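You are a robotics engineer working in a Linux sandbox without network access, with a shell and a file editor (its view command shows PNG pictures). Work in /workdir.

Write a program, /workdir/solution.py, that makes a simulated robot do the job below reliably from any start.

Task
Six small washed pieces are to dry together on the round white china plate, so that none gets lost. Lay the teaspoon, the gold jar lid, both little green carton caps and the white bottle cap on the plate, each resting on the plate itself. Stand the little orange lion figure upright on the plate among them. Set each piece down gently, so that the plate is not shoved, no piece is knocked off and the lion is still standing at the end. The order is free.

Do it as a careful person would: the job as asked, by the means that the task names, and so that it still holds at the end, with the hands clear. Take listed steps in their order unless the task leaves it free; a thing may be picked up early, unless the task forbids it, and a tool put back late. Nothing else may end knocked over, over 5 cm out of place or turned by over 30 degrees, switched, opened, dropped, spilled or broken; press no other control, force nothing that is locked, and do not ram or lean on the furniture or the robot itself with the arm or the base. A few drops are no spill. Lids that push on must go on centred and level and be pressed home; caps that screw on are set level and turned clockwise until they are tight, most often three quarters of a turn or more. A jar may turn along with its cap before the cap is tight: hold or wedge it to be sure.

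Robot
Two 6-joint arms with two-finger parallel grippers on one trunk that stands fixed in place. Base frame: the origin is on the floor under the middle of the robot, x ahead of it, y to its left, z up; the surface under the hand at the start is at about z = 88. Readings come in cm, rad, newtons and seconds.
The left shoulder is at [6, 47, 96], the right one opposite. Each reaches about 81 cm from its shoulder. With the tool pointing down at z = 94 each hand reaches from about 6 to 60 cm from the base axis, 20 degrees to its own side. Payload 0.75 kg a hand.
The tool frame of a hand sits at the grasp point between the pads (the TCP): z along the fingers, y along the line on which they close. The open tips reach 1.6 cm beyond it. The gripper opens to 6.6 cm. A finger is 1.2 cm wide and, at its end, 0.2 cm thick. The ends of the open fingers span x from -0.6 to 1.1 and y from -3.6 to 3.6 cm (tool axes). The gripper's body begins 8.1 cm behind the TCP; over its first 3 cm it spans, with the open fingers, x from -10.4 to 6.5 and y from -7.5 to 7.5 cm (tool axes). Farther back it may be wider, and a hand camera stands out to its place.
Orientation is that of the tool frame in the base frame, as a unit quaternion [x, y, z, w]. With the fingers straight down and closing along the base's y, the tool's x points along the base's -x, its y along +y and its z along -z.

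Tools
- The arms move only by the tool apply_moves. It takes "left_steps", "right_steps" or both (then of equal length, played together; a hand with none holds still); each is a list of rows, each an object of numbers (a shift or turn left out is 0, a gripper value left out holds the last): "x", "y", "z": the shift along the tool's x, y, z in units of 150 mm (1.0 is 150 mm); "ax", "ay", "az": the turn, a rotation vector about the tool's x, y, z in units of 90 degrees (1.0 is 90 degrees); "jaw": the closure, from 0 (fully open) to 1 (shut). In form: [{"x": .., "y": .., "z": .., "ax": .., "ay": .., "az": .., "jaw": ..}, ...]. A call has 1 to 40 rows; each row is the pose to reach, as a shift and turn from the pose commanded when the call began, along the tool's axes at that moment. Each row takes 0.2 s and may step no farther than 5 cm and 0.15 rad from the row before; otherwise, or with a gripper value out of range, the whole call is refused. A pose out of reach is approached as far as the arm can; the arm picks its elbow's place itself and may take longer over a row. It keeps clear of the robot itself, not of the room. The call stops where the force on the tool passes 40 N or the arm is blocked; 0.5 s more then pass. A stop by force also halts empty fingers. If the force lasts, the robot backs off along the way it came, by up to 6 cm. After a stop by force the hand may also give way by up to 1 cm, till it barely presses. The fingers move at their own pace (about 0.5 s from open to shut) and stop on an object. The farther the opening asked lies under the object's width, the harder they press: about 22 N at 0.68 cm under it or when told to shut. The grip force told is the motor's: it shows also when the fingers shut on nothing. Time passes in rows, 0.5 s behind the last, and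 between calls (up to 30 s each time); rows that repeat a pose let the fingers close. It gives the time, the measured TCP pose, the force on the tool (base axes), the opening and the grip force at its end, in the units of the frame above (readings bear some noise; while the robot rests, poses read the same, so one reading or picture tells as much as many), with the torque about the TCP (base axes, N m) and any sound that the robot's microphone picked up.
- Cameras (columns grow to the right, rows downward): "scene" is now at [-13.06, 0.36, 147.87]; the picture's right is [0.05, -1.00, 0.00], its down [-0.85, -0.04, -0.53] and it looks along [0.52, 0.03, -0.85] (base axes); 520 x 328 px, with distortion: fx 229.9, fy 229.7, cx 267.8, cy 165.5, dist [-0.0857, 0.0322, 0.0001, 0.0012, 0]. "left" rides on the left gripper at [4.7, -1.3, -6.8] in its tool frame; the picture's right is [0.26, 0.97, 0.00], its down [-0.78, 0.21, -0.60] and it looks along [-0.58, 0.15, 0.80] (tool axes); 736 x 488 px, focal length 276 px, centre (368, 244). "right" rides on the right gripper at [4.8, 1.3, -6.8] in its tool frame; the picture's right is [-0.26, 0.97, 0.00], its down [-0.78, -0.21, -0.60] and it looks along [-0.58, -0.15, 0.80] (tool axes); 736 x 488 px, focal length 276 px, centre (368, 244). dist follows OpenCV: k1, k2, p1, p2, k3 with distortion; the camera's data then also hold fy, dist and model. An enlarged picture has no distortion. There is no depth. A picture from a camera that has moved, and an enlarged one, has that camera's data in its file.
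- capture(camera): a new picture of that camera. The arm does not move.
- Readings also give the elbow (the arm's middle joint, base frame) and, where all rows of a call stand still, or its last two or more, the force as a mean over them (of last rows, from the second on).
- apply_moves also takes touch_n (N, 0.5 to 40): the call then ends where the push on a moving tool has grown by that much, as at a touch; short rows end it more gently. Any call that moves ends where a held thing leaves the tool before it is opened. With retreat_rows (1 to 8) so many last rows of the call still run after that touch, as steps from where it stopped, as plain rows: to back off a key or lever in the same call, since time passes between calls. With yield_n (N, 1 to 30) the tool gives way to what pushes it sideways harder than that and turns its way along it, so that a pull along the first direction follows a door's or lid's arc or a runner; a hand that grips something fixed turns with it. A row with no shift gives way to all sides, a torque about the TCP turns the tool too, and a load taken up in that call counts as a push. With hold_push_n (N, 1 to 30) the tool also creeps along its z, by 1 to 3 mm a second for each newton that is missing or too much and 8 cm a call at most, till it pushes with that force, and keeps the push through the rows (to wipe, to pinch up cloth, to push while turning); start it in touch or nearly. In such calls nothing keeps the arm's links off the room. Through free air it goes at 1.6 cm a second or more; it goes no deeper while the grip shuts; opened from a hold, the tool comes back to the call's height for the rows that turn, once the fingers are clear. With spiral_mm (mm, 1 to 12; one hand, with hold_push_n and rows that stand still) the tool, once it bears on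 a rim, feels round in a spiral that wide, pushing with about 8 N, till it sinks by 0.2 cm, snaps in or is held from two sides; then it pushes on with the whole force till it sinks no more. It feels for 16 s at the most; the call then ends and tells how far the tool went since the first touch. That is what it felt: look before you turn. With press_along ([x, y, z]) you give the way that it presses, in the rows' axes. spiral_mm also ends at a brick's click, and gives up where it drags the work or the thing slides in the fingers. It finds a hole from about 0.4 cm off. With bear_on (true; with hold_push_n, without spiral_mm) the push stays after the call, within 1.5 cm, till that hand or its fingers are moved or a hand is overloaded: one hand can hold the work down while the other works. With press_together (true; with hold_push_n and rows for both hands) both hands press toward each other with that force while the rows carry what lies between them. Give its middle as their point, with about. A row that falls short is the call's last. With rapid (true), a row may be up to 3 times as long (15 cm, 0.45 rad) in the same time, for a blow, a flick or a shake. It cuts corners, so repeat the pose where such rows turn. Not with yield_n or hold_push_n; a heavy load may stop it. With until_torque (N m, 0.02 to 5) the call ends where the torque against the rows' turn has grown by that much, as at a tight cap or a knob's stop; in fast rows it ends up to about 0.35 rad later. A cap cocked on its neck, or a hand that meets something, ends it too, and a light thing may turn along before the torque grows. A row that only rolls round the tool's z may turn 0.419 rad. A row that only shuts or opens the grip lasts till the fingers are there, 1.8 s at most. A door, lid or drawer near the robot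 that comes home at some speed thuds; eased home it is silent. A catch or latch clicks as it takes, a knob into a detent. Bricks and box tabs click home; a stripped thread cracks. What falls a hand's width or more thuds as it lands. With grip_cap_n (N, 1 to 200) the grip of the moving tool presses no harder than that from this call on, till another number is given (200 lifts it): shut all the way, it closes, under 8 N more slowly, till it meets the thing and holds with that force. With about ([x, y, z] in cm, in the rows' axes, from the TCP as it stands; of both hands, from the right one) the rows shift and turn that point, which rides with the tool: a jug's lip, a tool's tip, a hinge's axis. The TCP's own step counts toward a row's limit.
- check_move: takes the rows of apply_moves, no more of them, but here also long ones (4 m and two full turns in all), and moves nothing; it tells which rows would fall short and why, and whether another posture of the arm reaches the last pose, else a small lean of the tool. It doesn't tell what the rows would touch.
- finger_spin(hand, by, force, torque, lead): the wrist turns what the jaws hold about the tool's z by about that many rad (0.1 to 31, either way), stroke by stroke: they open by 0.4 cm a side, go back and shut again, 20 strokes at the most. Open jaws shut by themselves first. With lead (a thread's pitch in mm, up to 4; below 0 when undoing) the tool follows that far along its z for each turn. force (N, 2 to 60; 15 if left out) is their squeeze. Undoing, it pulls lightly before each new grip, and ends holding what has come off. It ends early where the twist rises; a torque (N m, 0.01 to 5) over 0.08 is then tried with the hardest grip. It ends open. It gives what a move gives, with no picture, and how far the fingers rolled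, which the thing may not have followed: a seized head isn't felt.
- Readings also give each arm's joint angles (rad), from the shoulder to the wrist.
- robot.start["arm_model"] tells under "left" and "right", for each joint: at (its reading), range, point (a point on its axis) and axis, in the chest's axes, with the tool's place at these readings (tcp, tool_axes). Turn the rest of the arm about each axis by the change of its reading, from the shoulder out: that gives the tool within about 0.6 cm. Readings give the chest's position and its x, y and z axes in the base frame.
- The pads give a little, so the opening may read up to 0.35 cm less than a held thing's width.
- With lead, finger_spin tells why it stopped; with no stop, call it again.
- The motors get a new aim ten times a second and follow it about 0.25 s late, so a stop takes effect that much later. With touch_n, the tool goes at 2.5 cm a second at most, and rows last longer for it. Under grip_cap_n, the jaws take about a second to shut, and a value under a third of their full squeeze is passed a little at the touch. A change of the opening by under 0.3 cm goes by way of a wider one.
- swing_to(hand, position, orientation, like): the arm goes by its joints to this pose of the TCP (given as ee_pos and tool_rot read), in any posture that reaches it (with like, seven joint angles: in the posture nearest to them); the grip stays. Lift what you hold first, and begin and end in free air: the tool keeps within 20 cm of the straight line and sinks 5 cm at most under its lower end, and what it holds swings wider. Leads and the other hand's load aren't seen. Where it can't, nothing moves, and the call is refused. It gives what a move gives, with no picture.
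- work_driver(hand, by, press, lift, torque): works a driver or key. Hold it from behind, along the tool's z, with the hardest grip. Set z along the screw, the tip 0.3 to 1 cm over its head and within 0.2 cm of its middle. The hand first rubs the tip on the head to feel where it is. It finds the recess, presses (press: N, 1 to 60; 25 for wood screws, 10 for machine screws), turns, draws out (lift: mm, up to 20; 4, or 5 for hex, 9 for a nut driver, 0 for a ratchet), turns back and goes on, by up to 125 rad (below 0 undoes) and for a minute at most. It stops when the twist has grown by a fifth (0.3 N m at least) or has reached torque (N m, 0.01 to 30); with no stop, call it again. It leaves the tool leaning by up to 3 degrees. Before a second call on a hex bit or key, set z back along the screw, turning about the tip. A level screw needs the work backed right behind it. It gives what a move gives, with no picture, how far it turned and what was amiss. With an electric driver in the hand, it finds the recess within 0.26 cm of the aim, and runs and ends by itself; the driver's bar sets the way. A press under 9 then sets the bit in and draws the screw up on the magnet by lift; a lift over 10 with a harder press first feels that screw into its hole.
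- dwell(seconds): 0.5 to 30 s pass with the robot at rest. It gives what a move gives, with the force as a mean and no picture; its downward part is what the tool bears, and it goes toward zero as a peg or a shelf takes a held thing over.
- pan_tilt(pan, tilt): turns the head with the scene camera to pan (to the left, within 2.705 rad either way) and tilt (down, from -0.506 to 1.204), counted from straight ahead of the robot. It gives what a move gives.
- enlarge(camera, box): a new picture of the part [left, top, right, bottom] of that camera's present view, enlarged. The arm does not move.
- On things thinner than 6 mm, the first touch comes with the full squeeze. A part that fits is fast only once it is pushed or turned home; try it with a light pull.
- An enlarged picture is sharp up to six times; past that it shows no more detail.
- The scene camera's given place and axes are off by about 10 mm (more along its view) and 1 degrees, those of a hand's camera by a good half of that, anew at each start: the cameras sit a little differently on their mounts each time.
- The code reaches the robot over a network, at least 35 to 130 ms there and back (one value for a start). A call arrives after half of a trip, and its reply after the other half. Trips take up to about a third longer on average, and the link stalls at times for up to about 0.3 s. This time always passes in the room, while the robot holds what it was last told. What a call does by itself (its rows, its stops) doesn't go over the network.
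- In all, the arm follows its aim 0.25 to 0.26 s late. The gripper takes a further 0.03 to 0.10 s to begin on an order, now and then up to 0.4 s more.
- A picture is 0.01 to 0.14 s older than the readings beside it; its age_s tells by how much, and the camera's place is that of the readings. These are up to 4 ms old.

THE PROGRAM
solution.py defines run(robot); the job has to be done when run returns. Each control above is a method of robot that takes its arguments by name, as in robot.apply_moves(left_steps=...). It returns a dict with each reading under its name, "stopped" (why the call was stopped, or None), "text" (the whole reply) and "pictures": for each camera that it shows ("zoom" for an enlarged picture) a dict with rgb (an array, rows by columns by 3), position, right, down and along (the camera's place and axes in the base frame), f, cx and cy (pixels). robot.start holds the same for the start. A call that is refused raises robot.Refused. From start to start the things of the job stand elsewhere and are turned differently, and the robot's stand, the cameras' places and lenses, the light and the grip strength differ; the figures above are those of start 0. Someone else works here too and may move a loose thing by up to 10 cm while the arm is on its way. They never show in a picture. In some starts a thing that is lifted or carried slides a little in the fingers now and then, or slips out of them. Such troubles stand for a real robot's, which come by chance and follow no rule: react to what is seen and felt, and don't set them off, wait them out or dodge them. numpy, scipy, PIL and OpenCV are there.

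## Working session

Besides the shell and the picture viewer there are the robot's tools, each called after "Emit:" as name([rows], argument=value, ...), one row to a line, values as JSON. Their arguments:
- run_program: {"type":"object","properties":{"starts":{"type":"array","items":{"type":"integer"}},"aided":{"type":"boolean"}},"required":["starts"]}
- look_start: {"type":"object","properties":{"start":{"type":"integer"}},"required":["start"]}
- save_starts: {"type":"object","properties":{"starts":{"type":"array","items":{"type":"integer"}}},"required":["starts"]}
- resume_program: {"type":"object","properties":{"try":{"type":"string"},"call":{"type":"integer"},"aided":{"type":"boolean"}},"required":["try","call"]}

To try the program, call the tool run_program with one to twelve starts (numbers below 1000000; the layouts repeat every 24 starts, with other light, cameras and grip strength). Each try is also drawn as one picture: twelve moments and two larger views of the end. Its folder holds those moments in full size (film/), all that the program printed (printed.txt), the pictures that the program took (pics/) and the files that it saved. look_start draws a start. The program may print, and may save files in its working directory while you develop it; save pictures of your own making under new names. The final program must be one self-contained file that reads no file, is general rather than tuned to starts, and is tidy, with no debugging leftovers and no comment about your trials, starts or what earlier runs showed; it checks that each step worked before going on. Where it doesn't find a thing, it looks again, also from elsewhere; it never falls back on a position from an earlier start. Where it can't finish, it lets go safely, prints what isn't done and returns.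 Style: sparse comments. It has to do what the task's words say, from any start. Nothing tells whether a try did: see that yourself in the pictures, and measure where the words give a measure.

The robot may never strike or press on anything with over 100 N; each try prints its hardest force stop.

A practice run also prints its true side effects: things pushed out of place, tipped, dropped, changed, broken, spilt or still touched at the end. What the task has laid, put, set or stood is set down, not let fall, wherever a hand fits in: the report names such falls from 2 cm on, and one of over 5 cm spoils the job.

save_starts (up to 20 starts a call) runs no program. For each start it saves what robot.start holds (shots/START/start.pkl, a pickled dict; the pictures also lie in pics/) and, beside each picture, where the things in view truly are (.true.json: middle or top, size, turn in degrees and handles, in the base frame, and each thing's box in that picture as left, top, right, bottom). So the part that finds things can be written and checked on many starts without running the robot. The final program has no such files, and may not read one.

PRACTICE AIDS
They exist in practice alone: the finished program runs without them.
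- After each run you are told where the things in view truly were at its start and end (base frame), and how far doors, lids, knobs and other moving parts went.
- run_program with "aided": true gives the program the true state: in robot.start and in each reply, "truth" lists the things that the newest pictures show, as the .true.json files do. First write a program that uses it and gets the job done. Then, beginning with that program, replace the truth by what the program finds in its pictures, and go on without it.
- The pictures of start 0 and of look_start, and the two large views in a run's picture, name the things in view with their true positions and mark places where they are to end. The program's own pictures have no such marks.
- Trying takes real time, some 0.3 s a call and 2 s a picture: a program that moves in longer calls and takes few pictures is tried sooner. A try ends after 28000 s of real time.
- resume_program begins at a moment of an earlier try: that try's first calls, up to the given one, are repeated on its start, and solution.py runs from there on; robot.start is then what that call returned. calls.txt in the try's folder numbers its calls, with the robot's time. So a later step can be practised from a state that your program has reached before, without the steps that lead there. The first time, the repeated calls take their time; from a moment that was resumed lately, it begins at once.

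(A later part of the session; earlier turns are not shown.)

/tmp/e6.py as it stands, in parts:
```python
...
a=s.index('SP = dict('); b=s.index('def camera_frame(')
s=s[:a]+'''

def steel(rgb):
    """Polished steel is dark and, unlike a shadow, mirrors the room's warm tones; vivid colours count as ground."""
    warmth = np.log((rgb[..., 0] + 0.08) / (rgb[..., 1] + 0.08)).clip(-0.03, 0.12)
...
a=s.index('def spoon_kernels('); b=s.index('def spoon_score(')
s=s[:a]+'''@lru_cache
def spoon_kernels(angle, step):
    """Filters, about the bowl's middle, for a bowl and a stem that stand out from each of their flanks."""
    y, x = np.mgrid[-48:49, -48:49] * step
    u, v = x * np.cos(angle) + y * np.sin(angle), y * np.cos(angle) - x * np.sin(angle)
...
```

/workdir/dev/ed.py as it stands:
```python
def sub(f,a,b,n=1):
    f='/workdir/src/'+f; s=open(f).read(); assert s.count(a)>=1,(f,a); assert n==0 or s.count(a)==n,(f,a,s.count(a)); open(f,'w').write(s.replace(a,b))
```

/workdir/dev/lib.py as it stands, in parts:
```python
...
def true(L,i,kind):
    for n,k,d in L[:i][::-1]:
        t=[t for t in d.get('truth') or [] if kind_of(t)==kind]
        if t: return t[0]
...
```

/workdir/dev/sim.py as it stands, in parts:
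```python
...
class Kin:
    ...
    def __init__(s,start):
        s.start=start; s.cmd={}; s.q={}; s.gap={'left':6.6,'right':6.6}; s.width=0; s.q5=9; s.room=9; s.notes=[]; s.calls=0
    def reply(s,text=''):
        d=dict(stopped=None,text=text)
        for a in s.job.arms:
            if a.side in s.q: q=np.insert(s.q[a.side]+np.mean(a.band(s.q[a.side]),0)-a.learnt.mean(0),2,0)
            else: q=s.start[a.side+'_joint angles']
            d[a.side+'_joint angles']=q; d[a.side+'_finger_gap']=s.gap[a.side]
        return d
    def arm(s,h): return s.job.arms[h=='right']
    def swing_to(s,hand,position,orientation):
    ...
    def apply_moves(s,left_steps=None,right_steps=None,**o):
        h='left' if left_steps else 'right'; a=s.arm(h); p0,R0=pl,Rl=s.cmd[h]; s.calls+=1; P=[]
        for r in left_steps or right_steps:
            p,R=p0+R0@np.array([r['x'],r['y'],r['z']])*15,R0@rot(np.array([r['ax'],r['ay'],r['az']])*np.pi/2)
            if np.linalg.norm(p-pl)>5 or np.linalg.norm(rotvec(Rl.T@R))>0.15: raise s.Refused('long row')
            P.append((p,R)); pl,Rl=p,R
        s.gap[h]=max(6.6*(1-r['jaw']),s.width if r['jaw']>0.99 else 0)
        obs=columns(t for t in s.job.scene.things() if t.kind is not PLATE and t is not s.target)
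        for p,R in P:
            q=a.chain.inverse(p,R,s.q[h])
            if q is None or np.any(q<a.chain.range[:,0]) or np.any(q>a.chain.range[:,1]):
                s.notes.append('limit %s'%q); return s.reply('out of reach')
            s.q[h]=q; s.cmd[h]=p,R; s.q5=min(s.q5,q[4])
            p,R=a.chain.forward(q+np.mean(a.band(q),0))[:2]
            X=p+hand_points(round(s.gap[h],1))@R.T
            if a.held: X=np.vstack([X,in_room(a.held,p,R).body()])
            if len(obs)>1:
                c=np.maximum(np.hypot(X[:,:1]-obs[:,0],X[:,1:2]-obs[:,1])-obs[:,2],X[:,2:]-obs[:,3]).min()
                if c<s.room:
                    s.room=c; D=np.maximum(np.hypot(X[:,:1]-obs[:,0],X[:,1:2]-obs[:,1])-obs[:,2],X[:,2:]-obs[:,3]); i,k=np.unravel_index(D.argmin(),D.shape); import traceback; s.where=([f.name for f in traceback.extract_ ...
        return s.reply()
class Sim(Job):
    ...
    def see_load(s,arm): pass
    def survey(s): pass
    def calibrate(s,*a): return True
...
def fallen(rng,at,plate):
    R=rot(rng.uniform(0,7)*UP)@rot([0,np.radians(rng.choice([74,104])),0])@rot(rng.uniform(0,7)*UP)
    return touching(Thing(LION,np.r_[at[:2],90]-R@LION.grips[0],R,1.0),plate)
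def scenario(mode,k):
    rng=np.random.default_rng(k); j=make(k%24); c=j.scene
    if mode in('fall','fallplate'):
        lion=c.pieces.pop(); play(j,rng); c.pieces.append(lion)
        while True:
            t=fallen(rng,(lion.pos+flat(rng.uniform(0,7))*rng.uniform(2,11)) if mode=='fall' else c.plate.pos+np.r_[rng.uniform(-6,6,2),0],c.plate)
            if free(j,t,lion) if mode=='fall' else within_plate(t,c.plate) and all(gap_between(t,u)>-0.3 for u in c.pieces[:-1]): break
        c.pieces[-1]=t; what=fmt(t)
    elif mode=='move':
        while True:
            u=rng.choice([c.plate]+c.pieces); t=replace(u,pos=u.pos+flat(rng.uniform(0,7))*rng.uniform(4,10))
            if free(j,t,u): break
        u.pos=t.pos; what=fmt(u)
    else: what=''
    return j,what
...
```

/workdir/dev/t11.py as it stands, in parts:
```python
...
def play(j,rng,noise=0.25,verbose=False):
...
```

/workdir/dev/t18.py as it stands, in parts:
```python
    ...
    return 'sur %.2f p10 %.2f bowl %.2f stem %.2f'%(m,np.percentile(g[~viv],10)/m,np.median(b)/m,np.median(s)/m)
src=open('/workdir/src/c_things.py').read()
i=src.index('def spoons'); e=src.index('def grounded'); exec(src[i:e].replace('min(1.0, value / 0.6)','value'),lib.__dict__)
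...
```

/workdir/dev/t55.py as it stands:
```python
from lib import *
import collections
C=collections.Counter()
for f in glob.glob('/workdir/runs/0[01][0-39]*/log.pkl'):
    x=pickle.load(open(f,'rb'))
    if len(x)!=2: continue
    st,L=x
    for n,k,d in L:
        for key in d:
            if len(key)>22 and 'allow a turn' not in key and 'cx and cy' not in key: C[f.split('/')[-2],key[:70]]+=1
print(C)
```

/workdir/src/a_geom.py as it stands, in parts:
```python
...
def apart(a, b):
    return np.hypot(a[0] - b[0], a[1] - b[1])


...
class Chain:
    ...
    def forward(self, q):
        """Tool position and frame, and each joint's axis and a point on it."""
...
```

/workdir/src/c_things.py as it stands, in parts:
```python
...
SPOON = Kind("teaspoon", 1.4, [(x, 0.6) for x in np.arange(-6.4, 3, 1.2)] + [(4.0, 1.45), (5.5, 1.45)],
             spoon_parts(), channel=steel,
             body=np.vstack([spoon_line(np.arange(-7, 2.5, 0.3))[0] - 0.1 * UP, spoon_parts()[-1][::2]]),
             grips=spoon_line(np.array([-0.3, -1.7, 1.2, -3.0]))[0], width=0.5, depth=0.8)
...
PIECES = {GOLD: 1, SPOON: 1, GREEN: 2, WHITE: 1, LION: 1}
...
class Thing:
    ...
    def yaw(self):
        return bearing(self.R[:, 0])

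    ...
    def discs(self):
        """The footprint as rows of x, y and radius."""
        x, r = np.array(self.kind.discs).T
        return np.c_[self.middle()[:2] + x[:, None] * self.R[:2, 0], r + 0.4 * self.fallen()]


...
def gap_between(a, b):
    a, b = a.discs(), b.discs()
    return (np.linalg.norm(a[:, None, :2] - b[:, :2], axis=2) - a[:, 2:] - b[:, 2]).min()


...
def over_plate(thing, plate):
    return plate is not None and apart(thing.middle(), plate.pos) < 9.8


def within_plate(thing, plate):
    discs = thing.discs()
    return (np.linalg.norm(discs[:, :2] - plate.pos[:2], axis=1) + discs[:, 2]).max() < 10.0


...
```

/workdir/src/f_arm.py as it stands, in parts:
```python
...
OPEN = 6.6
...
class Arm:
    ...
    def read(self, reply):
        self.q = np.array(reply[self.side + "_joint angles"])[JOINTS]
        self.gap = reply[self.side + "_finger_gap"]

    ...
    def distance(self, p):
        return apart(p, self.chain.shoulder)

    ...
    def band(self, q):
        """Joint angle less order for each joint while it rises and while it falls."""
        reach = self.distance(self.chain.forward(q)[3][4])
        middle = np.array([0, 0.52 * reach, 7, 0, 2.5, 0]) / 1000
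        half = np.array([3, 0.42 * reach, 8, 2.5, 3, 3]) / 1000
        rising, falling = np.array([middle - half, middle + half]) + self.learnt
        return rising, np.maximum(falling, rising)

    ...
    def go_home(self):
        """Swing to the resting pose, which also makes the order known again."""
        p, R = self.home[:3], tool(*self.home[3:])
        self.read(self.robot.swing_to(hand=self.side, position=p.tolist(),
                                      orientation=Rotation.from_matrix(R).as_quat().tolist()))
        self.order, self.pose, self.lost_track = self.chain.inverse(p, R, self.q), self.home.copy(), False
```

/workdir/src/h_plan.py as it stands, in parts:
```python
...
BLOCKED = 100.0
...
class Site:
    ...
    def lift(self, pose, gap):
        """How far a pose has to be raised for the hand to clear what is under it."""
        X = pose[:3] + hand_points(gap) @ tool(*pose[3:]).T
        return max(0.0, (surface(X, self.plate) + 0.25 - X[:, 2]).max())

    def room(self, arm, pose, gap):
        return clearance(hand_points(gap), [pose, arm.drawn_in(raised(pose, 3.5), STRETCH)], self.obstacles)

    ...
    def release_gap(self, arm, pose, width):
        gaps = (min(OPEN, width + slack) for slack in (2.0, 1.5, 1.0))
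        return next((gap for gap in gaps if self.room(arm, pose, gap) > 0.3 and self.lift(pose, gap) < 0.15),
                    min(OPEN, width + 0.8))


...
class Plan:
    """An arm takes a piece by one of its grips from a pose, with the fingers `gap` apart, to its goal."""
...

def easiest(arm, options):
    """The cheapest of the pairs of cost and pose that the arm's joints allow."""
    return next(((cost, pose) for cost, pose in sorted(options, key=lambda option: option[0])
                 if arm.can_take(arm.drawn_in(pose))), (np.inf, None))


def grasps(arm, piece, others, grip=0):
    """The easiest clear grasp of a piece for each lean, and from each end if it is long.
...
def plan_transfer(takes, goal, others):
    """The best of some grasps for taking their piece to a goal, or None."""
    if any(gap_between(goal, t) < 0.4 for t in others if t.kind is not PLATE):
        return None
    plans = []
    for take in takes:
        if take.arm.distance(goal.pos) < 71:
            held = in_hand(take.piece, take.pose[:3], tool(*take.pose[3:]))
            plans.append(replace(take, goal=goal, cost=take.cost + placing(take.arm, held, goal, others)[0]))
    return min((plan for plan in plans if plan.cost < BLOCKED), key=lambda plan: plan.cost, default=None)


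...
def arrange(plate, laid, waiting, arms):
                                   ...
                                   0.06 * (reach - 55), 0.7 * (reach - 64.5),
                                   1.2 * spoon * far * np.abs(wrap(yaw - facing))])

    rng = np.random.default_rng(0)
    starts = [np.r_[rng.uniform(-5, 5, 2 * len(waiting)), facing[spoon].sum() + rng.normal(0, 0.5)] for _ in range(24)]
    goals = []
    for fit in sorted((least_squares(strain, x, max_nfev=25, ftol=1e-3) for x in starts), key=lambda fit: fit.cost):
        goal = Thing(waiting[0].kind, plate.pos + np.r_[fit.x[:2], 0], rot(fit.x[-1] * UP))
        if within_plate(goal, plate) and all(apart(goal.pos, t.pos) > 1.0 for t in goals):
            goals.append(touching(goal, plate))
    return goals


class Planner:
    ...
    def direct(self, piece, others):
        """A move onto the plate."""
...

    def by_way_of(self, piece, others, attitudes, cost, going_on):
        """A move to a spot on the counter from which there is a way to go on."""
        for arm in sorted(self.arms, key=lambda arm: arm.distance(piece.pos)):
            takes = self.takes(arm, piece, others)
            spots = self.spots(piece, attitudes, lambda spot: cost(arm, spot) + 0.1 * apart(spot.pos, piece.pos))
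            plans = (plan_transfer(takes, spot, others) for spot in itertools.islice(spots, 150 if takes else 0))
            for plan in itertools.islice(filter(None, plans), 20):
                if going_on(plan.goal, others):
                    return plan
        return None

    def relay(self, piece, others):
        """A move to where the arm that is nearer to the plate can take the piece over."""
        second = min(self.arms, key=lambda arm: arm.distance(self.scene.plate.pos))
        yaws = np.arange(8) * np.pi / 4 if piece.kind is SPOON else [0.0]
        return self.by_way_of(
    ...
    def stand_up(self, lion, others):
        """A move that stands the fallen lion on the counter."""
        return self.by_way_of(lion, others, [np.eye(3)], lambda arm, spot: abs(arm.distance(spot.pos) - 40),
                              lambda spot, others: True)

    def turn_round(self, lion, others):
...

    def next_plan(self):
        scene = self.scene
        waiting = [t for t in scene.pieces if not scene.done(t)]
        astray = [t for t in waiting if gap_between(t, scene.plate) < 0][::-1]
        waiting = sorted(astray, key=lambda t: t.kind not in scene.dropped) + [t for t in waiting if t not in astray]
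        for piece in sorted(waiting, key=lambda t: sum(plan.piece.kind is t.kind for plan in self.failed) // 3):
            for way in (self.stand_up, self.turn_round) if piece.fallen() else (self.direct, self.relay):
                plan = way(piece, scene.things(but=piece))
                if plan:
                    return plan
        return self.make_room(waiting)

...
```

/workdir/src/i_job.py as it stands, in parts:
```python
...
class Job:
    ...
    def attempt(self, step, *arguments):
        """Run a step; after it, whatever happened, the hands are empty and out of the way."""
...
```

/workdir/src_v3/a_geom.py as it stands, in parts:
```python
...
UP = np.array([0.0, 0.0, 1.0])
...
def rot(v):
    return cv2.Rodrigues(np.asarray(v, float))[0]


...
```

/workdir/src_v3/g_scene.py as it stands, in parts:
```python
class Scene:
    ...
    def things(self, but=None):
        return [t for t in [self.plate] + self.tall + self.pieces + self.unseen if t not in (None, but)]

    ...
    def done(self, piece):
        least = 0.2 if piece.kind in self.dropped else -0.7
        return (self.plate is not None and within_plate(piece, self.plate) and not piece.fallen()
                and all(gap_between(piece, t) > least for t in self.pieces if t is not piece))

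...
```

```bash
cd /workdir/dev; export OMP_NUM_THREADS=1 OPENBLAS_NUM_THREADS=1; sed -i "s/if len(key)>22 and 'allow a turn' not in key/if len(key)>22 and 'allow a turn' not in key and 'cx and cy' not in key/" t55.py; python t55.py 2>&1 | tail -1 | cut -c1-700
python - <<'E'
s=open('/workdir/dev/sim.py').read()
s=s.replace("q=np.insert(s.q[a.side]+np.mean(a.band(s.q[a.side]),0)-a.learnt.mean(0),2,0)","q=np.insert(s.true(a),2,0)")
s=s.replace("    def arm(s,h)","    def true(s,a):\n        o=s.q[a.side]; lo,hi=np.array(a.band(o))-a.learnt; s.t[a.side]=np.clip(s.t.get(a.side,o),o+lo,o+hi); return s.t[a.side]\n    def arm(s,h)")
s=s.replace("s.cmd={};","s.cmd={}; s.t={};").replace("a.chain.forward(q+np.mean(a.band(q),0))","a.chain.forward(s.true(a))")
open('/workdir/dev/sim.py','w').write(s)
from ed import sub
sub('h_plan.py','''        gaps = (min(OPEN, width + slack) for slack in (2.0, 1.5, 1.0))
        return next((gap for gap in gaps if self.room(arm, pose, gap) > 0.3 and self.lift(pose, gap) < 0.15),
                    min(OPEN, width + 0.8))
''','''        *gaps, least = (min(OPEN, width + slack) for slack in (2.0, 1.5, 1.0, 0.8))
        return next((gap for gap in gaps if self.room(arm, pose, gap) > 0.3
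                     and self.lift(pose, gap) < self.lift(pose, least) + 0.1), least)
''')
sub('h_plan.py','''        """A move to a spot on the counter from which there is a way to go on."""
        for arm''','''        """A move to a spot on the counter from which there is a way to go on, if possible an easy one."""
        options = []
        for arm''')
sub('h_plan.py','''                if going_on(plan.goal, others):
                    return plan
        return None
''','''                sequel = going_on(plan.goal, others)
                if sequel:
                    options.append(replace(plan, cost=plan.cost + sequel.cost))
                if len(options) == 4:
                    return cheapest(options)
        return cheapest(options)
''')
sub('h_plan.py','''    return min((plan for plan in plans if plan.cost < BLOCKED), key=lambda plan: plan.cost, default=None)
''','''    return cheapest(plan for plan in plans if plan.cost < BLOCKED)
''')
sub('h_plan.py','''def easiest(arm, options):''','''def cheapest(plans):
    return min(plans, key=lambda plan: plan.cost, default=None)


def easiest(arm, options):''')
sub('h_plan.py','''    def by_way_of(self, piece, others, attitudes, cost, going_on):
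        """A move to a spot on the counter from which there is a way to go on, if possible an easy one."""
        options = []
        for arm in sorted(self.arms, key=lambda arm: arm.distance(piece.pos)):
            takes = self.takes(arm, piece, others)
            spots = self.spots(piece, attitudes, lambda spot: cost(arm, spot) + 0.1 * apart(spot.pos, piece.pos))
            plans = (plan_transfer(takes, spot, others) for spot in itertools.islice(spots, 150 if takes else 0))
            for plan in itertools.islice(filter(None, plans), 20):
                sequel = going_on(plan.goal, others)
                if sequel:
                    options.append(replace(plan, cost=plan.cost + sequel.cost))
                if len(options) == 4:
                    return cheapest(options)
        return cheapest(options)
''','''    def onto_counter(self, piece, others, attitudes, cost):
        """Moves to bare spots, by the nearer arm first."""
        for arm in sorted(self.arms, key=lambda arm: arm.distance(piece.pos)):
            takes = self.takes(arm, piece, others)
            spots = self.spots(piece, attitudes, lambda spot: cost(arm, spot) + 0.1 * apart(spot.pos, piece.pos))
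            plans = (plan_transfer(takes, spot, others) for spot in itertools.islice(spots, 150 if takes else 0))
            yield from itertools.islice(filter(None, plans), 20)

    def by_way_of(self, piece, others, attitudes, cost, going_on):
        """A move to a spot on the counter from which it is easy to go on."""
        pairs = ((plan, going_on(plan.goal, others)) for plan in self.onto_counter(piece, others, attitudes, cost))
        plans = (replace(plan, cost=plan.cost + sequel.cost) for plan, sequel in pairs if sequel)
        return cheapest(itertools.islice(plans, 5))
''')
sub('h_plan.py','''        return self.by_way_of(lion, others, [np.eye(3)], lambda arm, spot: abs(arm.distance(spot.pos) - 40),
                              lambda spot, others: True)
''','''        plans = self.onto_counter(lion, others, [np.eye(3)], lambda arm, spot: abs(arm.distance(spot.pos) - 40))
        return cheapest(itertools.islice(plans, 5))
''')
E
timeout 550 python sim.py fall 0 24 > /tmp/o1 2>&1 & timeout 550 python sim.py plain 0 24 -q > /tmp/o2 2>&1; python sim.py plain 6 9 >> /tmp/o2;  wait; cat /tmp/o1 /tmp/o2
```

```text
Counter({('013_start20', 'left hand out of reach, approached as far as the arm can'): 3, ('011_start9', 'stopped in row 20 (right hand)'): 2, ('012_start8', 'stopped in row 13 (left hand)'): 1, ('011_start9', 'stopped in row 1 (right hand)'): 1})
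0 <lion 56.93,3.33,90.18 yaw-112 tilt104 s1.00> Llio*:0.88 Llio*:-0.75 (11) Llio:0.40  q5 0.22 room 0.41   5s
1 <lion 63.85,3.75,88.97 yaw-128 tilt74 s1.00> Llio*:0.88 Llio:0.72  q5 0.32 room 0.53   2s
2 <lion 57.10,11.15,90.17 yaw-149 tilt104 s1.00> Llio*:0.88 (11) Llio*:0.00 Rlio:0.15  q5 0.57 room 0.19   4s
3 <lion 47.32,42.82,90.18 yaw76 tilt104 s1.00> Llio*:0.88 (9) Llio:0.50  q5 0.31 room 0.39   2s
4 <lion 66.41,21.82,88.97 yaw-119 tilt74 s1.00>  UNDONE ['lion'] q5 9.00 room 9.00   1s
5 <lion 52.23,19.92,88.96 yaw175 tilt74 s1.00> Llio*:0.72 Llio:0.40  q5 0.49 room 0.56   2s
6 <lion 51.17,16.36,88.97 yaw-32 tilt74 s1.00> Llio*:0.50 Llio*:-0.75 Rlio:0.65  q5 0.37 room -0.07  (['attempt', 'park'], [0.9, 2.1, 1.0], [1.9, 93.1]) 6s
7 <lion 36.72,23.93,90.17 yaw43 tilt104 s1.00> Llio*:0.88 (11) Rlio:0.72  q5 0.67 room -0.26  (['attempt', 'park'], [0.1, 2.1, -0.4], [1.9, 93.1]) 2s
8 <lion 47.94,34.75,90.16 yaw53 tilt104 s1.00> Llio*:0.30 Llio*:-0.75 (11) Llio:0.58  q5 0.31 room 0.40   3s
9 <lion 32.56,33.96,88.97 yaw70 tilt74 s1.00> Llio*:-0.75 Llio:0.30  q5 0.37 room 0.40   2s
10 <lion 57.34,21.81,90.14 yaw117 tilt104 s1.00> Llio*:0.88 (9) Llio*:0.00 Rlio:0.72  q5 0.61 room 0.26   11s
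11 <lion 43.80,31.29,88.96 yaw-35 tilt74 s1.00> Llio*:-0.75 Llio:0.58  q5 0.31 room 0.10   2s
12 <lion 43.21,25.60,90.16 yaw86 tilt104 s1.00> Llio*:-0.75 (11) Llio:0.72  q5 0.23 room 0.13   3s
13 <lion 29.69,17.73,90.15 yaw-78 tilt104 s1.00> Llio*:-0.75 (11) Llio:0.58  q5 0.22 room 0.19   3s
14 <lion 53.27,25.08,90.17 yaw-44 tilt104 s1.00> Llio*:0.88 (9) Llio:0.30  q5 0.73 room 0.39   2s
15 <lion 37.05,17.92,90.17 yaw68 tilt104 s1.00> Llio*:-0.75 (11) Lwhi:0.00 Llio:0.00  q5 0.25 room 0.38   13s
16 <lion 60.90,17.74,88.96 yaw-67 tilt74 s1.00> Llio*:0.88 Llio*:-0.75 Llio:0.00  q5 0.22 room 0.36   6s
17 <lion 54.59,4.50,90.16 yaw173 tilt104 s1.00>  UNDONE ['lion'] q5 9.00 room 9.00   1s
18 <lion 52.40,21.24,90.17 yaw127 tilt104 s1.00> Llio*:0.30 Llio*:-0.75 (11) Llio:0.50  q5 0.31 room 0.26   5s
19 <lion 44.05,26.75,88.96 yaw79 tilt74 s1.00> Llio*:0.88 Llio:0.50  q5 0.23 room 0.15   3s
20 <lion 53.95,21.15,90.17 yaw-117 tilt104 s1.00> Llio*:0.88 (11) Rwhi:0.15 Llio:0.15  q5 0.56 room 0.30   12s
21 <lion 59.40,10.92,88.96 yaw131 tilt74 s1.00> Llio*:0.72 (13) Llio:0.00  q5 0.86 room -0.60  (['attempt', 'park'], [-0.4, -2.4, 1.6], [1.9, 92.3]) 2s
22 <lion 56.93,25.15,90.17 yaw-78 tilt104 s1.00> Llio*:0.88 (11) Llio:0.72  q5 0.32 room -0.13  (['attempt', 'park'], [0.9, -2.1, 1.0], [1.9, 93.0]) 3s
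23 <lion 54.78,18.83,88.97 yaw125 tilt74 s1.00> Llio*:0.50 Llio*:-0.75 Llio:0.65  q5 0.36 room 0.40   8s
6  Rgol:0.58 Rtea*:0.00 Lgre:0.30 Rgre:0.15 Lwhi:0.40 Llio:0.40 Rtea*:0.00 Ltea:0.65 Ltea*:0.65 Ltea:0.65 Ltea*:0.65 Ltea:0.65 Ltea*:0.65 Ltea:0.65 Ltea*:0.65 Ltea:0.65 Ltea*:0.65 Ltea:0.65 Ltea*:0.65 Ltea:0.65 Ltea*:0.65 Ltea:0.65 L UNDONE ['teaspoon'] q5 0.41 room 0.18   86s
6  Rgol:0.58 Rtea*:0.00 Lgre:0.30 Rgre:0.15 Lwhi:0.40 Llio:0.40 Rtea*:0.00 Ltea:0.65 Ltea*:0.65 Ltea:0.65 Ltea*:0.65 Ltea:0.65 Ltea*:0.65 Ltea:0.65 Ltea*:0.65 Ltea:0.65 Ltea*:0.65 Ltea:0.65 Ltea*:0.65 Ltea:0.65 Ltea*:0.65 Ltea:0.65 L UNDONE ['teaspoon'] q5 0.41 room 0.18   88s
7  Rgol:0.40 Rtea:0.50 Lgre:0.40 Rgre:0.30 Lwhi:0.50 Llio:0.50  q5 0.41 room 0.18   8s
8  Rgol:0.50 Rtea*:0.00 Lgre:0.50 Rgre:0.72 Lwhi:0.65 Llio:0.40 Ltea:0.15  q5 0.32 room 0.25   14s
```

```bash
cd /workdir/dev; export OMP_NUM_THREADS=1 OPENBLAS_NUM_THREADS=1; cat > t58.py <<'E'
from sim import *
for k in map(int,sys.argv[1:]):
    j,w=scenario('plain',k); c=j.scene
    for a in j.arms: a.go_home()
    print(k,fmt(c.plate),[round(a.distance(c.plate.pos),1) for a in j.arms])
    for n in range(9):
        p=j.planner.next_plan()
        if not p: break
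        j.attempt(j.transfer,p); t=c.pieces[-1]
        if t.kind is SPOON:
            d=t.discs(); print(fmt(p),'=>',fmt(t),'outer %.2f'%(np.linalg.norm(d[:,:2]-c.plate.pos[:2],axis=1)+d[:,2]).max(),c.done(t))
            if not over_plate(t,c.plate):
                o=c.things(but=t)
                for u in (p.goal,t):
                    q=j.planner.direct(u,o); print('    ',fmt(q) if q else None,[[round(x.cost,1) for x in grasps(a,u,o)] for a in j.arms])
E
python t58.py 6 8
```

```text
6 <plate 50.60,-2.00,88.00 yaw-157 tilt0 s1.00> [np.float64(66.2), np.float64(63.4)]
right <teasp 42.20,-31.80,88.00 yaw93 tilt0 s1.00> -> <teasp 34.00,-18.00,88.00 yaw-135 tilt0 s0.00> twist -1.92 lean 0.00 gap 2.5 cost 3.33 => <teasp 34.00,-18.00,88.00 yaw-135 tilt0 s1.00> outer 30.00 False
     right <teasp 34.00,-18.00,88.00 yaw-135 tilt0 s0.00> -> <teasp 50.42,-2.30,88.72 yaw-129 tilt0 s0.00> twist -0.02 lean 0.40 gap 2.5 cost 2.24 [[], [np.float64(0.0), np.float64(0.2), np.float64(0.3), np.float64(0.4), np.float64(0.5), np.float64(0.6)]]
     right <teasp 34.00,-18.00,88.00 yaw-135 tilt0 s1.00> -> <teasp 50.42,-2.30,88.72 yaw-129 tilt0 s0.00> twist -0.02 lean 0.40 gap 2.5 cost 2.24 [[], [np.float64(0.0), np.float64(0.2), np.float64(0.3), np.float64(0.4), np.float64(0.5), np.float64(0.6)]]
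right <teasp 34.00,-18.00,88.00 yaw-135 tilt0 s1.00> -> <teasp 31.00,-3.00,88.00 yaw-90 tilt0 s0.00> twist -0.02 lean 0.00 gap 2.5 cost 2.19 => <teasp 31.00,-3.00,88.00 yaw-96 tilt0 s1.00> outer 22.61 False
     left <teasp 31.00,-3.00,88.00 yaw-90 tilt0 s0.00> -> <teasp 55.71,1.61,89.77 yaw-56 tilt0 s0.00> twist -0.46 lean 0.65 gap 2.5 cost 1.94 [[np.float64(0.2), np.float64(0.4), np.float64(0.5), np.float64(0.6), np.float64(0.6), np.float64(0.7), np.float64(0.8)], [np.float64(2.1), np.float64(2.2), np.float64(0.2), np.float64(0.4), np.float64(0.5), np.float64(0.6), np.float64(0.7), np.float64(0.7), np.float64(0.8)]]
     left <teasp 31.00,-3.00,88.00 yaw-96 tilt0 s1.00> -> <teasp 55.71,1.61,89.77 yaw-56 tilt0 s0.00> twist -0.56 lean 0.65 gap 2.5 cost 1.97 [[np.float64(0.2), np.float64(0.4), np.float64(0.5), np.float64(0.6), np.float64(0.7), np.float64(0.7), np.float64(0.8)], [np.float64(0.1), np.float64(0.2), np.float64(0.4), np.float64(0.5), np.float64(0.6), np.float64(0.6), np.float64(0.7), np.float64(0.8)]]
left <teasp 31.00,-3.00,88.00 yaw-96 tilt0 s1.00> -> <teasp 55.71,1.61,89.77 yaw-56 tilt0 s0.00> twist -0.56 lean 0.65 gap 2.5 cost 1.97 => <teasp 55.71,1.61,89.45 yaw-51 tilt1 s1.00> outer 10.08 False
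left <teasp 55.71,1.61,89.45 yaw-51 tilt1 s1.00> -> <teasp 31.00,-3.00,88.00 yaw-90 tilt0 s0.00> twist -0.14 lean 0.65 gap 2.5 cost 4.15 => <teasp 31.00,-3.00,88.00 yaw-90 tilt0 s1.00> outer 22.10 False
     left <teasp 31.00,-3.00,88.00 yaw-90 tilt0 s0.00> -> <teasp 55.71,1.61,89.77 yaw-56 tilt0 s0.00> twist -0.46 lean 0.65 gap 2.5 cost 1.94 [[np.float64(0.2), np.float64(0.4), np.float64(0.5), np.float64(0.6), np.float64(0.6), np.float64(0.7), np.float64(0.8)], [np.float64(2.1), np.float64(2.2), np.float64(0.2), np.float64(0.4), np.float64(0.5), np.float64(0.6), np.float64(0.7), np.float64(0.7), np.float64(0.8)]]
     left <teasp 31.00,-3.00,88.00 yaw-90 tilt0 s1.00> -> <teasp 55.71,1.61,89.77 yaw-56 tilt0 s0.00> twist -0.46 lean 0.65 gap 2.5 cost 1.94 [[np.float64(0.2), np.float64(0.4), np.float64(0.5), np.float64(0.6), np.float64(0.6), np.float64(0.7), np.float64(0.8)], [np.float64(2.1), np.float64(2.2), np.float64(0.2), np.float64(0.4), np.float64(0.5), np.float64(0.6), np.float64(0.7), np.float64(0.7), np.float64(0.8)]]
8 <plate 47.30,5.40,88.00 yaw67 tilt0 s1.00> [np.float64(58.6), np.float64(66.7)]
right <teasp 35.90,-29.20,88.00 yaw116 tilt0 s1.00> -> <teasp 31.00,-3.00,88.00 yaw-90 tilt0 s0.00> twist -1.65 lean 0.00 gap 2.5 cost 1.57 => <teasp 31.00,-3.00,88.00 yaw-96 tilt0 s1.00> outer 23.28 False
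     left <teasp 31.00,-3.00,88.00 yaw-90 tilt0 s0.00> -> <teasp 47.35,10.40,89.46 yaw-2 tilt0 s0.00> twist -0.46 lean 0.15 gap 2.5 cost 0.51 [[np.float64(0.2), np.float64(0.4), np.float64(0.5), np.float64(0.6), np.float64(0.6), np.float64(0.7), np.float64(0.8)], [np.float64(2.1), np.float64(2.2), np.float64(0.2), np.float64(0.4), np.float64(0.5), np.float64(0.6), np.float64(0.7), np.float64(0.7), np.float64(0.8)]]
     left <teasp 31.00,-3.00,88.00 yaw-96 tilt0 s1.00> -> <teasp 47.35,10.40,89.46 yaw-2 tilt0 s0.00> twist -0.56 lean 0.15 gap 2.5 cost 0.54 [[np.float64(0.2), np.float64(0.4), np.float64(0.5), np.float64(0.6), np.float64(0.7), np.float64(0.7), np.float64(0.8)], [np.float64(0.1), np.float64(0.2), np.float64(0.4), np.float64(0.5), np.float64(0.6), np.float64(0.6), np.float64(0.7), np.float64(0.8)]]
left <teasp 31.00,-3.00,88.00 yaw-96 tilt0 s1.00> -> <teasp 46.90,10.45,89.47 yaw3 tilt0 s0.00> twist -0.56 lean 0.15 gap 2.5 cost 0.58 => <teasp 46.90,10.45,89.14 yaw3 tilt3 s1.00> outer 8.88 True
```

```bash
cd /workdir/dev; export OMP_NUM_THREADS=1 OPENBLAS_NUM_THREADS=1; python - <<'E'
s=open('/workdir/dev/sim.py').read()
s=s.replace("def survey(s): pass","def survey(s): s.scene.pieces.sort(key=lambda t:list(PIECES).index(t.kind))")
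open('/workdir/dev/sim.py','w').write(s)
from ed import sub
sub('c_things.py','''def within_plate(thing, plate):
    discs = thing.discs()
    return (np.linalg.norm(discs[:, :2] - plate.pos[:2], axis=1) + discs[:, 2]).max() < 10.0
''','''def within_plate(thing, plate, margin=0.0):
    discs = thing.discs()
    return (np.linalg.norm(discs[:, :2] - plate.pos[:2], axis=1) + discs[:, 2]).max() < 10.0 - margin
''')
sub('h_plan.py','if within_plate(goal, plate) and','if within_plate(goal, plate, 0.6) and')
E
timeout 570 python sim.py move 0 48 -q > /tmp/o1 2>&1 & (python sim.py plain 6 9 ; timeout 520 python sim.py fallplate 0 24 ) > /tmp/o2 2>&1;  wait; cat /tmp/o1; echo; cat /tmp/o2
```

```text
17 <white 33.16,18.63,88.00 yaw-90 tilt0 s1.00> Rgol:0.40 Rtea:0.15 Lgre:0.50 Rgre:0.30 Lwhi:0.58 Llio:0.50  q5 0.28 room -0.08  (['attempt', 'park'], [0.1, 2.4, 1.0], [1.9, 93.1]) 7s

6  Rgol:0.58 Rtea*:0.00 Rtea:0.40 Lgre:0.40 Rgre:0.30 Lwhi:0.50 Llio:0.50  q5 0.41 room 0.15   13s
7  Rgol:0.40 Rtea:0.50 Lgre:0.40 Rgre:0.30 Lwhi:0.50 Llio:0.50  q5 0.41 room 0.18   6s
8  Rgol:0.50 Rtea*:0.00 Ltea:0.15 Lgre:0.00 Rgre:0.30 Lwhi:0.58 Llio:0.40  q5 0.27 room 0.25   11s
0 <lion 43.62,-11.34,91.17 yaw-112 tilt104 s1.00> Rlio*:0.00 Rlio*:-0.75 (11) Rlio:0.40  q5 0.31 room 0.11   7s
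```

```bash
cd /workdir/dev; export OMP_NUM_THREADS=1 OPENBLAS_NUM_THREADS=1; python - <<'E'
s=open('/workdir/dev/sim.py').read()
s=s.replace("lion=c.pieces.pop(); play(j,rng); c.pieces.append(lion)","lion=c.pieces[-1]; play(j,rng); on=c.pieces[-1]; c.pieces[-1]=lion")
s=s.replace("c.plate.pos+np.r_[rng.uniform(-6,6,2),0]","on.pos+np.r_[rng.uniform(-2.5,2.5,2),0]").replace("gap_between(t,u)>-0.3","gap_between(t,u)>-0.5")
open('/workdir/dev/sim.py','w').write(s)
E
timeout 400 python sim.py fallplate 0 12 > /tmp/o1 2>&1 & timeout 400 python sim.py fallplate 12 24 > /tmp/o2 2>&1;  wait; cat /tmp/o1 /tmp/o2
```

```text
0 <lion 43.35,-11.20,89.57 yaw-154 tilt74 s1.00> Rlio*:0.50 Rlio:0.00  q5 1.02 room 0.30   2s
1 <lion 38.08,2.90,89.57 yaw-160 tilt74 s1.00> Llio*:0.50 Llio:0.00  q5 0.60 room 0.11   2s
2 <lion 42.72,-6.97,89.58 yaw-128 tilt74 s1.00> Rlio*:0.00 Rlio*:0.88 Rlio:0.00  q5 0.22 room 0.21   6s
3 <lion 46.41,11.67,90.78 yaw20 tilt104 s1.00> Llio*:0.30 Llio*:-0.75 (9) Llio:0.15  q5 0.53 room 0.13   4s
4 <lion 29.67,3.59,90.77 yaw149 tilt104 s1.00>  UNDONE ['lion'] q5 9.00 room 9.00   1s
5 <lion 44.43,1.00,90.77 yaw-51 tilt104 s1.00>  UNDONE ['lion'] q5 9.00 room 9.00   1s
6 <lion 46.22,0.12,89.58 yaw154 tilt74 s1.00>  UNDONE ['lion'] q5 9.00 room 9.00   1s
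7 <lion 51.67,0.89,90.81 yaw-51 tilt104 s1.00> Llio*:0.72 Llio*:0.88 (11) Llio:0.65  q5 0.21 room 0.12   5s
8 <lion 53.58,3.39,89.68 yaw4 tilt74 s1.00> Llio*:0.72 Llio:0.40  q5 0.58 room 0.53   2s
9 <lion 44.12,7.43,90.76 yaw21 tilt104 s1.00> Llio*:0.30 Llio*:-0.75 (11) Llio:0.15  q5 0.31 room 0.40   4s
10 <lion 51.53,4.63,89.57 yaw52 tilt74 s1.00>  UNDONE ['lion'] q5 9.00 room 9.00   1s
11 <lion 58.53,8.05,90.79 yaw130 tilt104 s1.00>  UNDONE ['lion'] q5 9.00 room 9.00   1s
12 <lion 48.05,2.60,90.80 yaw27 tilt104 s1.00>  UNDONE ['lion'] q5 9.00 room 9.00   1s
13 <lion 51.46,5.43,90.79 yaw-144 tilt104 s1.00>  UNDONE ['lion'] q5 9.00 room 9.00   1s
14 <lion 41.85,5.28,90.76 yaw-47 tilt104 s1.00>  UNDONE ['lion'] q5 9.00 room 9.00   1s
15 <lion 37.49,-0.43,90.79 yaw133 tilt104 s1.00> Rlio*:0.30 Rlio*:-0.75 (11) Rlio:0.15  q5 0.31 room 0.16   8s
16 <lion 42.05,8.03,90.22 yaw31 tilt74 s1.00> Rlio*:0.72 Rlio:0.30  q5 0.72 room 0.33   2s
17 <lion 45.40,-3.38,90.78 yaw-69 tilt104 s1.00> Rlio*:0.50 Rlio*:-0.75 (11) Rlio:0.30  q5 0.28 room 0.32   14s
18 <lion 44.43,8.04,89.58 yaw-27 tilt74 s1.00> Rlio*:0.72 Rlio:0.50  q5 0.44 room -0.18  (['bring', 'carry'], [-1.9, -0.3, 1.7], [1.7, 91.1]) 3s
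19 <lion 44.00,9.05,90.80 yaw-49 tilt104 s1.00> Llio*:0.30 Llio*:0.88 (9) Llio:0.15  q5 0.31 room 0.17   6s
20 <lion 39.91,-0.18,89.58 yaw-43 tilt74 s1.00> Rlio*:0.30 Rlio*:-0.60 Rlio:0.30  q5 0.36 room 0.20   6s
21 <lion 47.93,4.07,89.58 yaw72 tilt74 s1.00> Llio*:0.50 Llio*:-0.45 Llio:0.30  q5 0.32 room 0.34   5s
22 <lion 43.07,-8.30,89.59 yaw-129 tilt74 s1.00>  UNDONE ['lion'] q5 9.00 room 9.00   1s
23 <lion 50.76,9.38,89.57 yaw-37 tilt74 s1.00> Llio*:0.30 Llio*:-0.75 Llio:0.30  q5 0.37 room 0.40   5s
```

```bash
cd /workdir/dev; export OMP_NUM_THREADS=1 OPENBLAS_NUM_THREADS=1; python - <<'E'
from ed import sub
sub('h_plan.py','''    def next_plan(self):
''','''    def uncrowd(self, piece, others):
        """A move that takes a neighbour off the plate, where the fingers can't get at a piece."""
        if piece.fallen() or not any(self.takes(arm, piece, others) for arm in self.arms):
            near = [t for t in others if t.kind in PIECES and self.scene.done(t) and gap_between(t, piece) < 2.0]
            for neighbour in sorted(near, key=lambda t: gap_between(t, piece)):
                plan = self.relay(neighbour, self.scene.things(but=neighbour), lambda spot, _: Plan(0, *[None] * 5))
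                if plan:
                    return plan
        return None

    def next_plan(self):
''')
sub('h_plan.py','''                plan = self.relay(neighbour, self.scene.things(but=neighbour), lambda spot, _: Plan(0, *[None] * 5))
                if plan:
                    return plan
''','''                rest, level = self.scene.things(but=neighbour), rot(neighbour.yaw() * UP)
                for plan in self.onto_counter(neighbour, rest, [level], lambda arm, spot: arm.distance(spot.pos) / 20):
                    return plan
''')
sub('h_plan.py','''            for way in (self.stand_up, self.turn_round) if piece.fallen() else (self.direct, self.relay):
''','''            ways = [self.stand_up, self.turn_round] if piece.fallen() else [self.direct, self.relay]
            for way in ways + [self.uncrowd]:
''')
E
timeout 400 python sim.py fallplate 4 12 > /tmp/o1 2>&1 & (timeout 400 python sim.py fallplate 12 15; python sim.py fallplate 22 23) > /tmp/o2 2>&1;  wait; cat /tmp/o1 /tmp/o2
```

```text
4 <lion 29.67,3.59,90.77 yaw149 tilt104 s1.00> Lwhi*:0.00 Lgre*:0.30 Lgre:0.00 Lgre*:0.00 Lgre:0.00 Lgre*:0.00 Lgre:0.00 Lgre*:0.00 Lgre:0.00 Lgre*:0.00 Lgre:0.00 Lgre*:0.00 Lgre:0.00 Lgre*:0.00 Lgre:0.00 Lgre*:0.00 Lgre:0.00 Lgre*:0.00 Lgre:0.00 Lgre*:0.00 Lgre:0.00 Lgre*:0.0 UNDONE ['green carton cap', 'white bottle cap', 'lion'] q5 0.63 room 0.10   38s
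5 <lion 44.43,1.00,90.77 yaw-51 tilt104 s1.00> Ltea*:0.50 Llio*:0.50 Ltea:0.30 Llio*:-0.75 (11) Llio:0.40  q5 0.31 room 0.11   6s
6 <lion 46.22,0.12,89.58 yaw154 tilt74 s1.00> Rwhi*:0.40 Rwhi:0.30 Rwhi*:0.30 Rwhi:0.30 Rwhi*:0.30 Rwhi:0.30 Rwhi*:0.30 Rwhi:0.30 Rwhi*:0.30 Rwhi:0.30 Rwhi*:0.30 Rwhi:0.30 Rwhi*:0.30 Rwhi:0.30 Rwhi*:0.30 Rwhi:0.30 Rwhi*:0.30 Rwhi:0.30 Rwhi*:0.30 Rwhi:0.30 Rwhi*:0.30 Rwhi:0.30 UNDONE ['lion'] q5 0.40 room -0.20  (['bring', 'carry'], [-1.5, 0.6, 1.1], [2.3, 92.2]) 35s
7 <lion 51.67,0.89,90.81 yaw-51 tilt104 s1.00> Llio*:0.72 Llio*:0.88 (11) Llio:0.65  q5 0.21 room 0.12   4s
8 <lion 53.58,3.39,89.68 yaw4 tilt74 s1.00> Llio*:0.72 Llio:0.40  q5 0.58 room 0.53   3s
9 <lion 44.12,7.43,90.76 yaw21 tilt104 s1.00> Llio*:0.30 Llio*:-0.75 (11) Llio:0.15  q5 0.31 room 0.40   4s
10 <lion 51.53,4.63,89.57 yaw52 tilt74 s1.00> Lwhi*:0.50 Rgre*:0.58 Rgre:0.58 Rgre*:0.58 Rgre:0.58 Rgre*:0.58 Rgre:0.58 Rgre*:0.58 Rgre:0.58 Rgre*:0.58 Rgre:0.58 Rgre*:0.58 Rgre:0.58 Rgre*:0.58 Rgre:0.58 Rgre*:0.58 Rgre:0.58 Rgre*:0.58 Rgre:0.58 Rgre*:0.58 Rgre:0.58 Rgre*:0.5 UNDONE ['green carton cap', 'white bottle cap', 'lion'] q5 0.31 room 0.25   39s
11 <lion 58.53,8.05,90.79 yaw130 tilt104 s1.00> Lgol*:0.50 Ltea*:0.40 Lwhi*:0.30 Lgol:0.40 Lgol*:0.50 Lgol:0.40 Lgol*:0.50 Lgol:0.40 Lgol*:0.50 Lgol:0.40 Lgol*:0.50 Lgol:0.40 Lgol*:0.50 Lgol:0.40 Lgol*:0.50 Lgol:0.40 Lgol*:0.50 Lgol:0.40 Lgol*:0.50 Lgol:0.40 Lgol*:0.50 Lgol:0.4 UNDONE ['teaspoon', 'white bottle cap', 'lion'] q5 0.32 room 0.14   36s
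12 <lion 48.05,2.60,90.80 yaw27 tilt104 s1.00> Ltea*:0.30 Lgre*:0.58 Llio*:0.30 Ltea:0.40 Lgre:0.30 Llio*:0.88 (11) Llio:0.30  q5 0.22 room 0.19   10s
13 <lion 51.46,5.43,90.79 yaw-144 tilt104 s1.00> Lwhi*:0.58 Lwhi:0.72 Lwhi*:0.72 Lwhi:0.72 Lwhi*:0.72 Lwhi:0.72 Lwhi*:0.72 Lwhi:0.72 Lwhi*:0.72 Lwhi:0.72 Lwhi*:0.72 Lwhi:0.72 Lwhi*:0.72 Lwhi:0.72 Lwhi*:0.72 Lwhi:0.72 Lwhi*:0.72 Lwhi:0.72 Lwhi*:0.72 Lwhi:0.72 Lwhi*:0.72 Lwhi:0.72 UNDONE ['lion'] q5 0.37 room 0.14   35s
14 <lion 41.85,5.28,90.76 yaw-47 tilt104 s1.00> Ltea*:0.00 Llio*:0.88 (9) Ltea:0.00 Llio:0.00  q5 1.07 room 0.06   4s
22 <lion 43.07,-8.30,89.59 yaw-129 tilt74 s1.00> Rtea*:0.00 Llio*:0.72 (13) Rtea:0.00 Llio:0.58  q5 0.32 room -0.60  (['attempt', 'park'], [-0.4, -2.5, 1.6], [1.9, 92.3]) 4s
```

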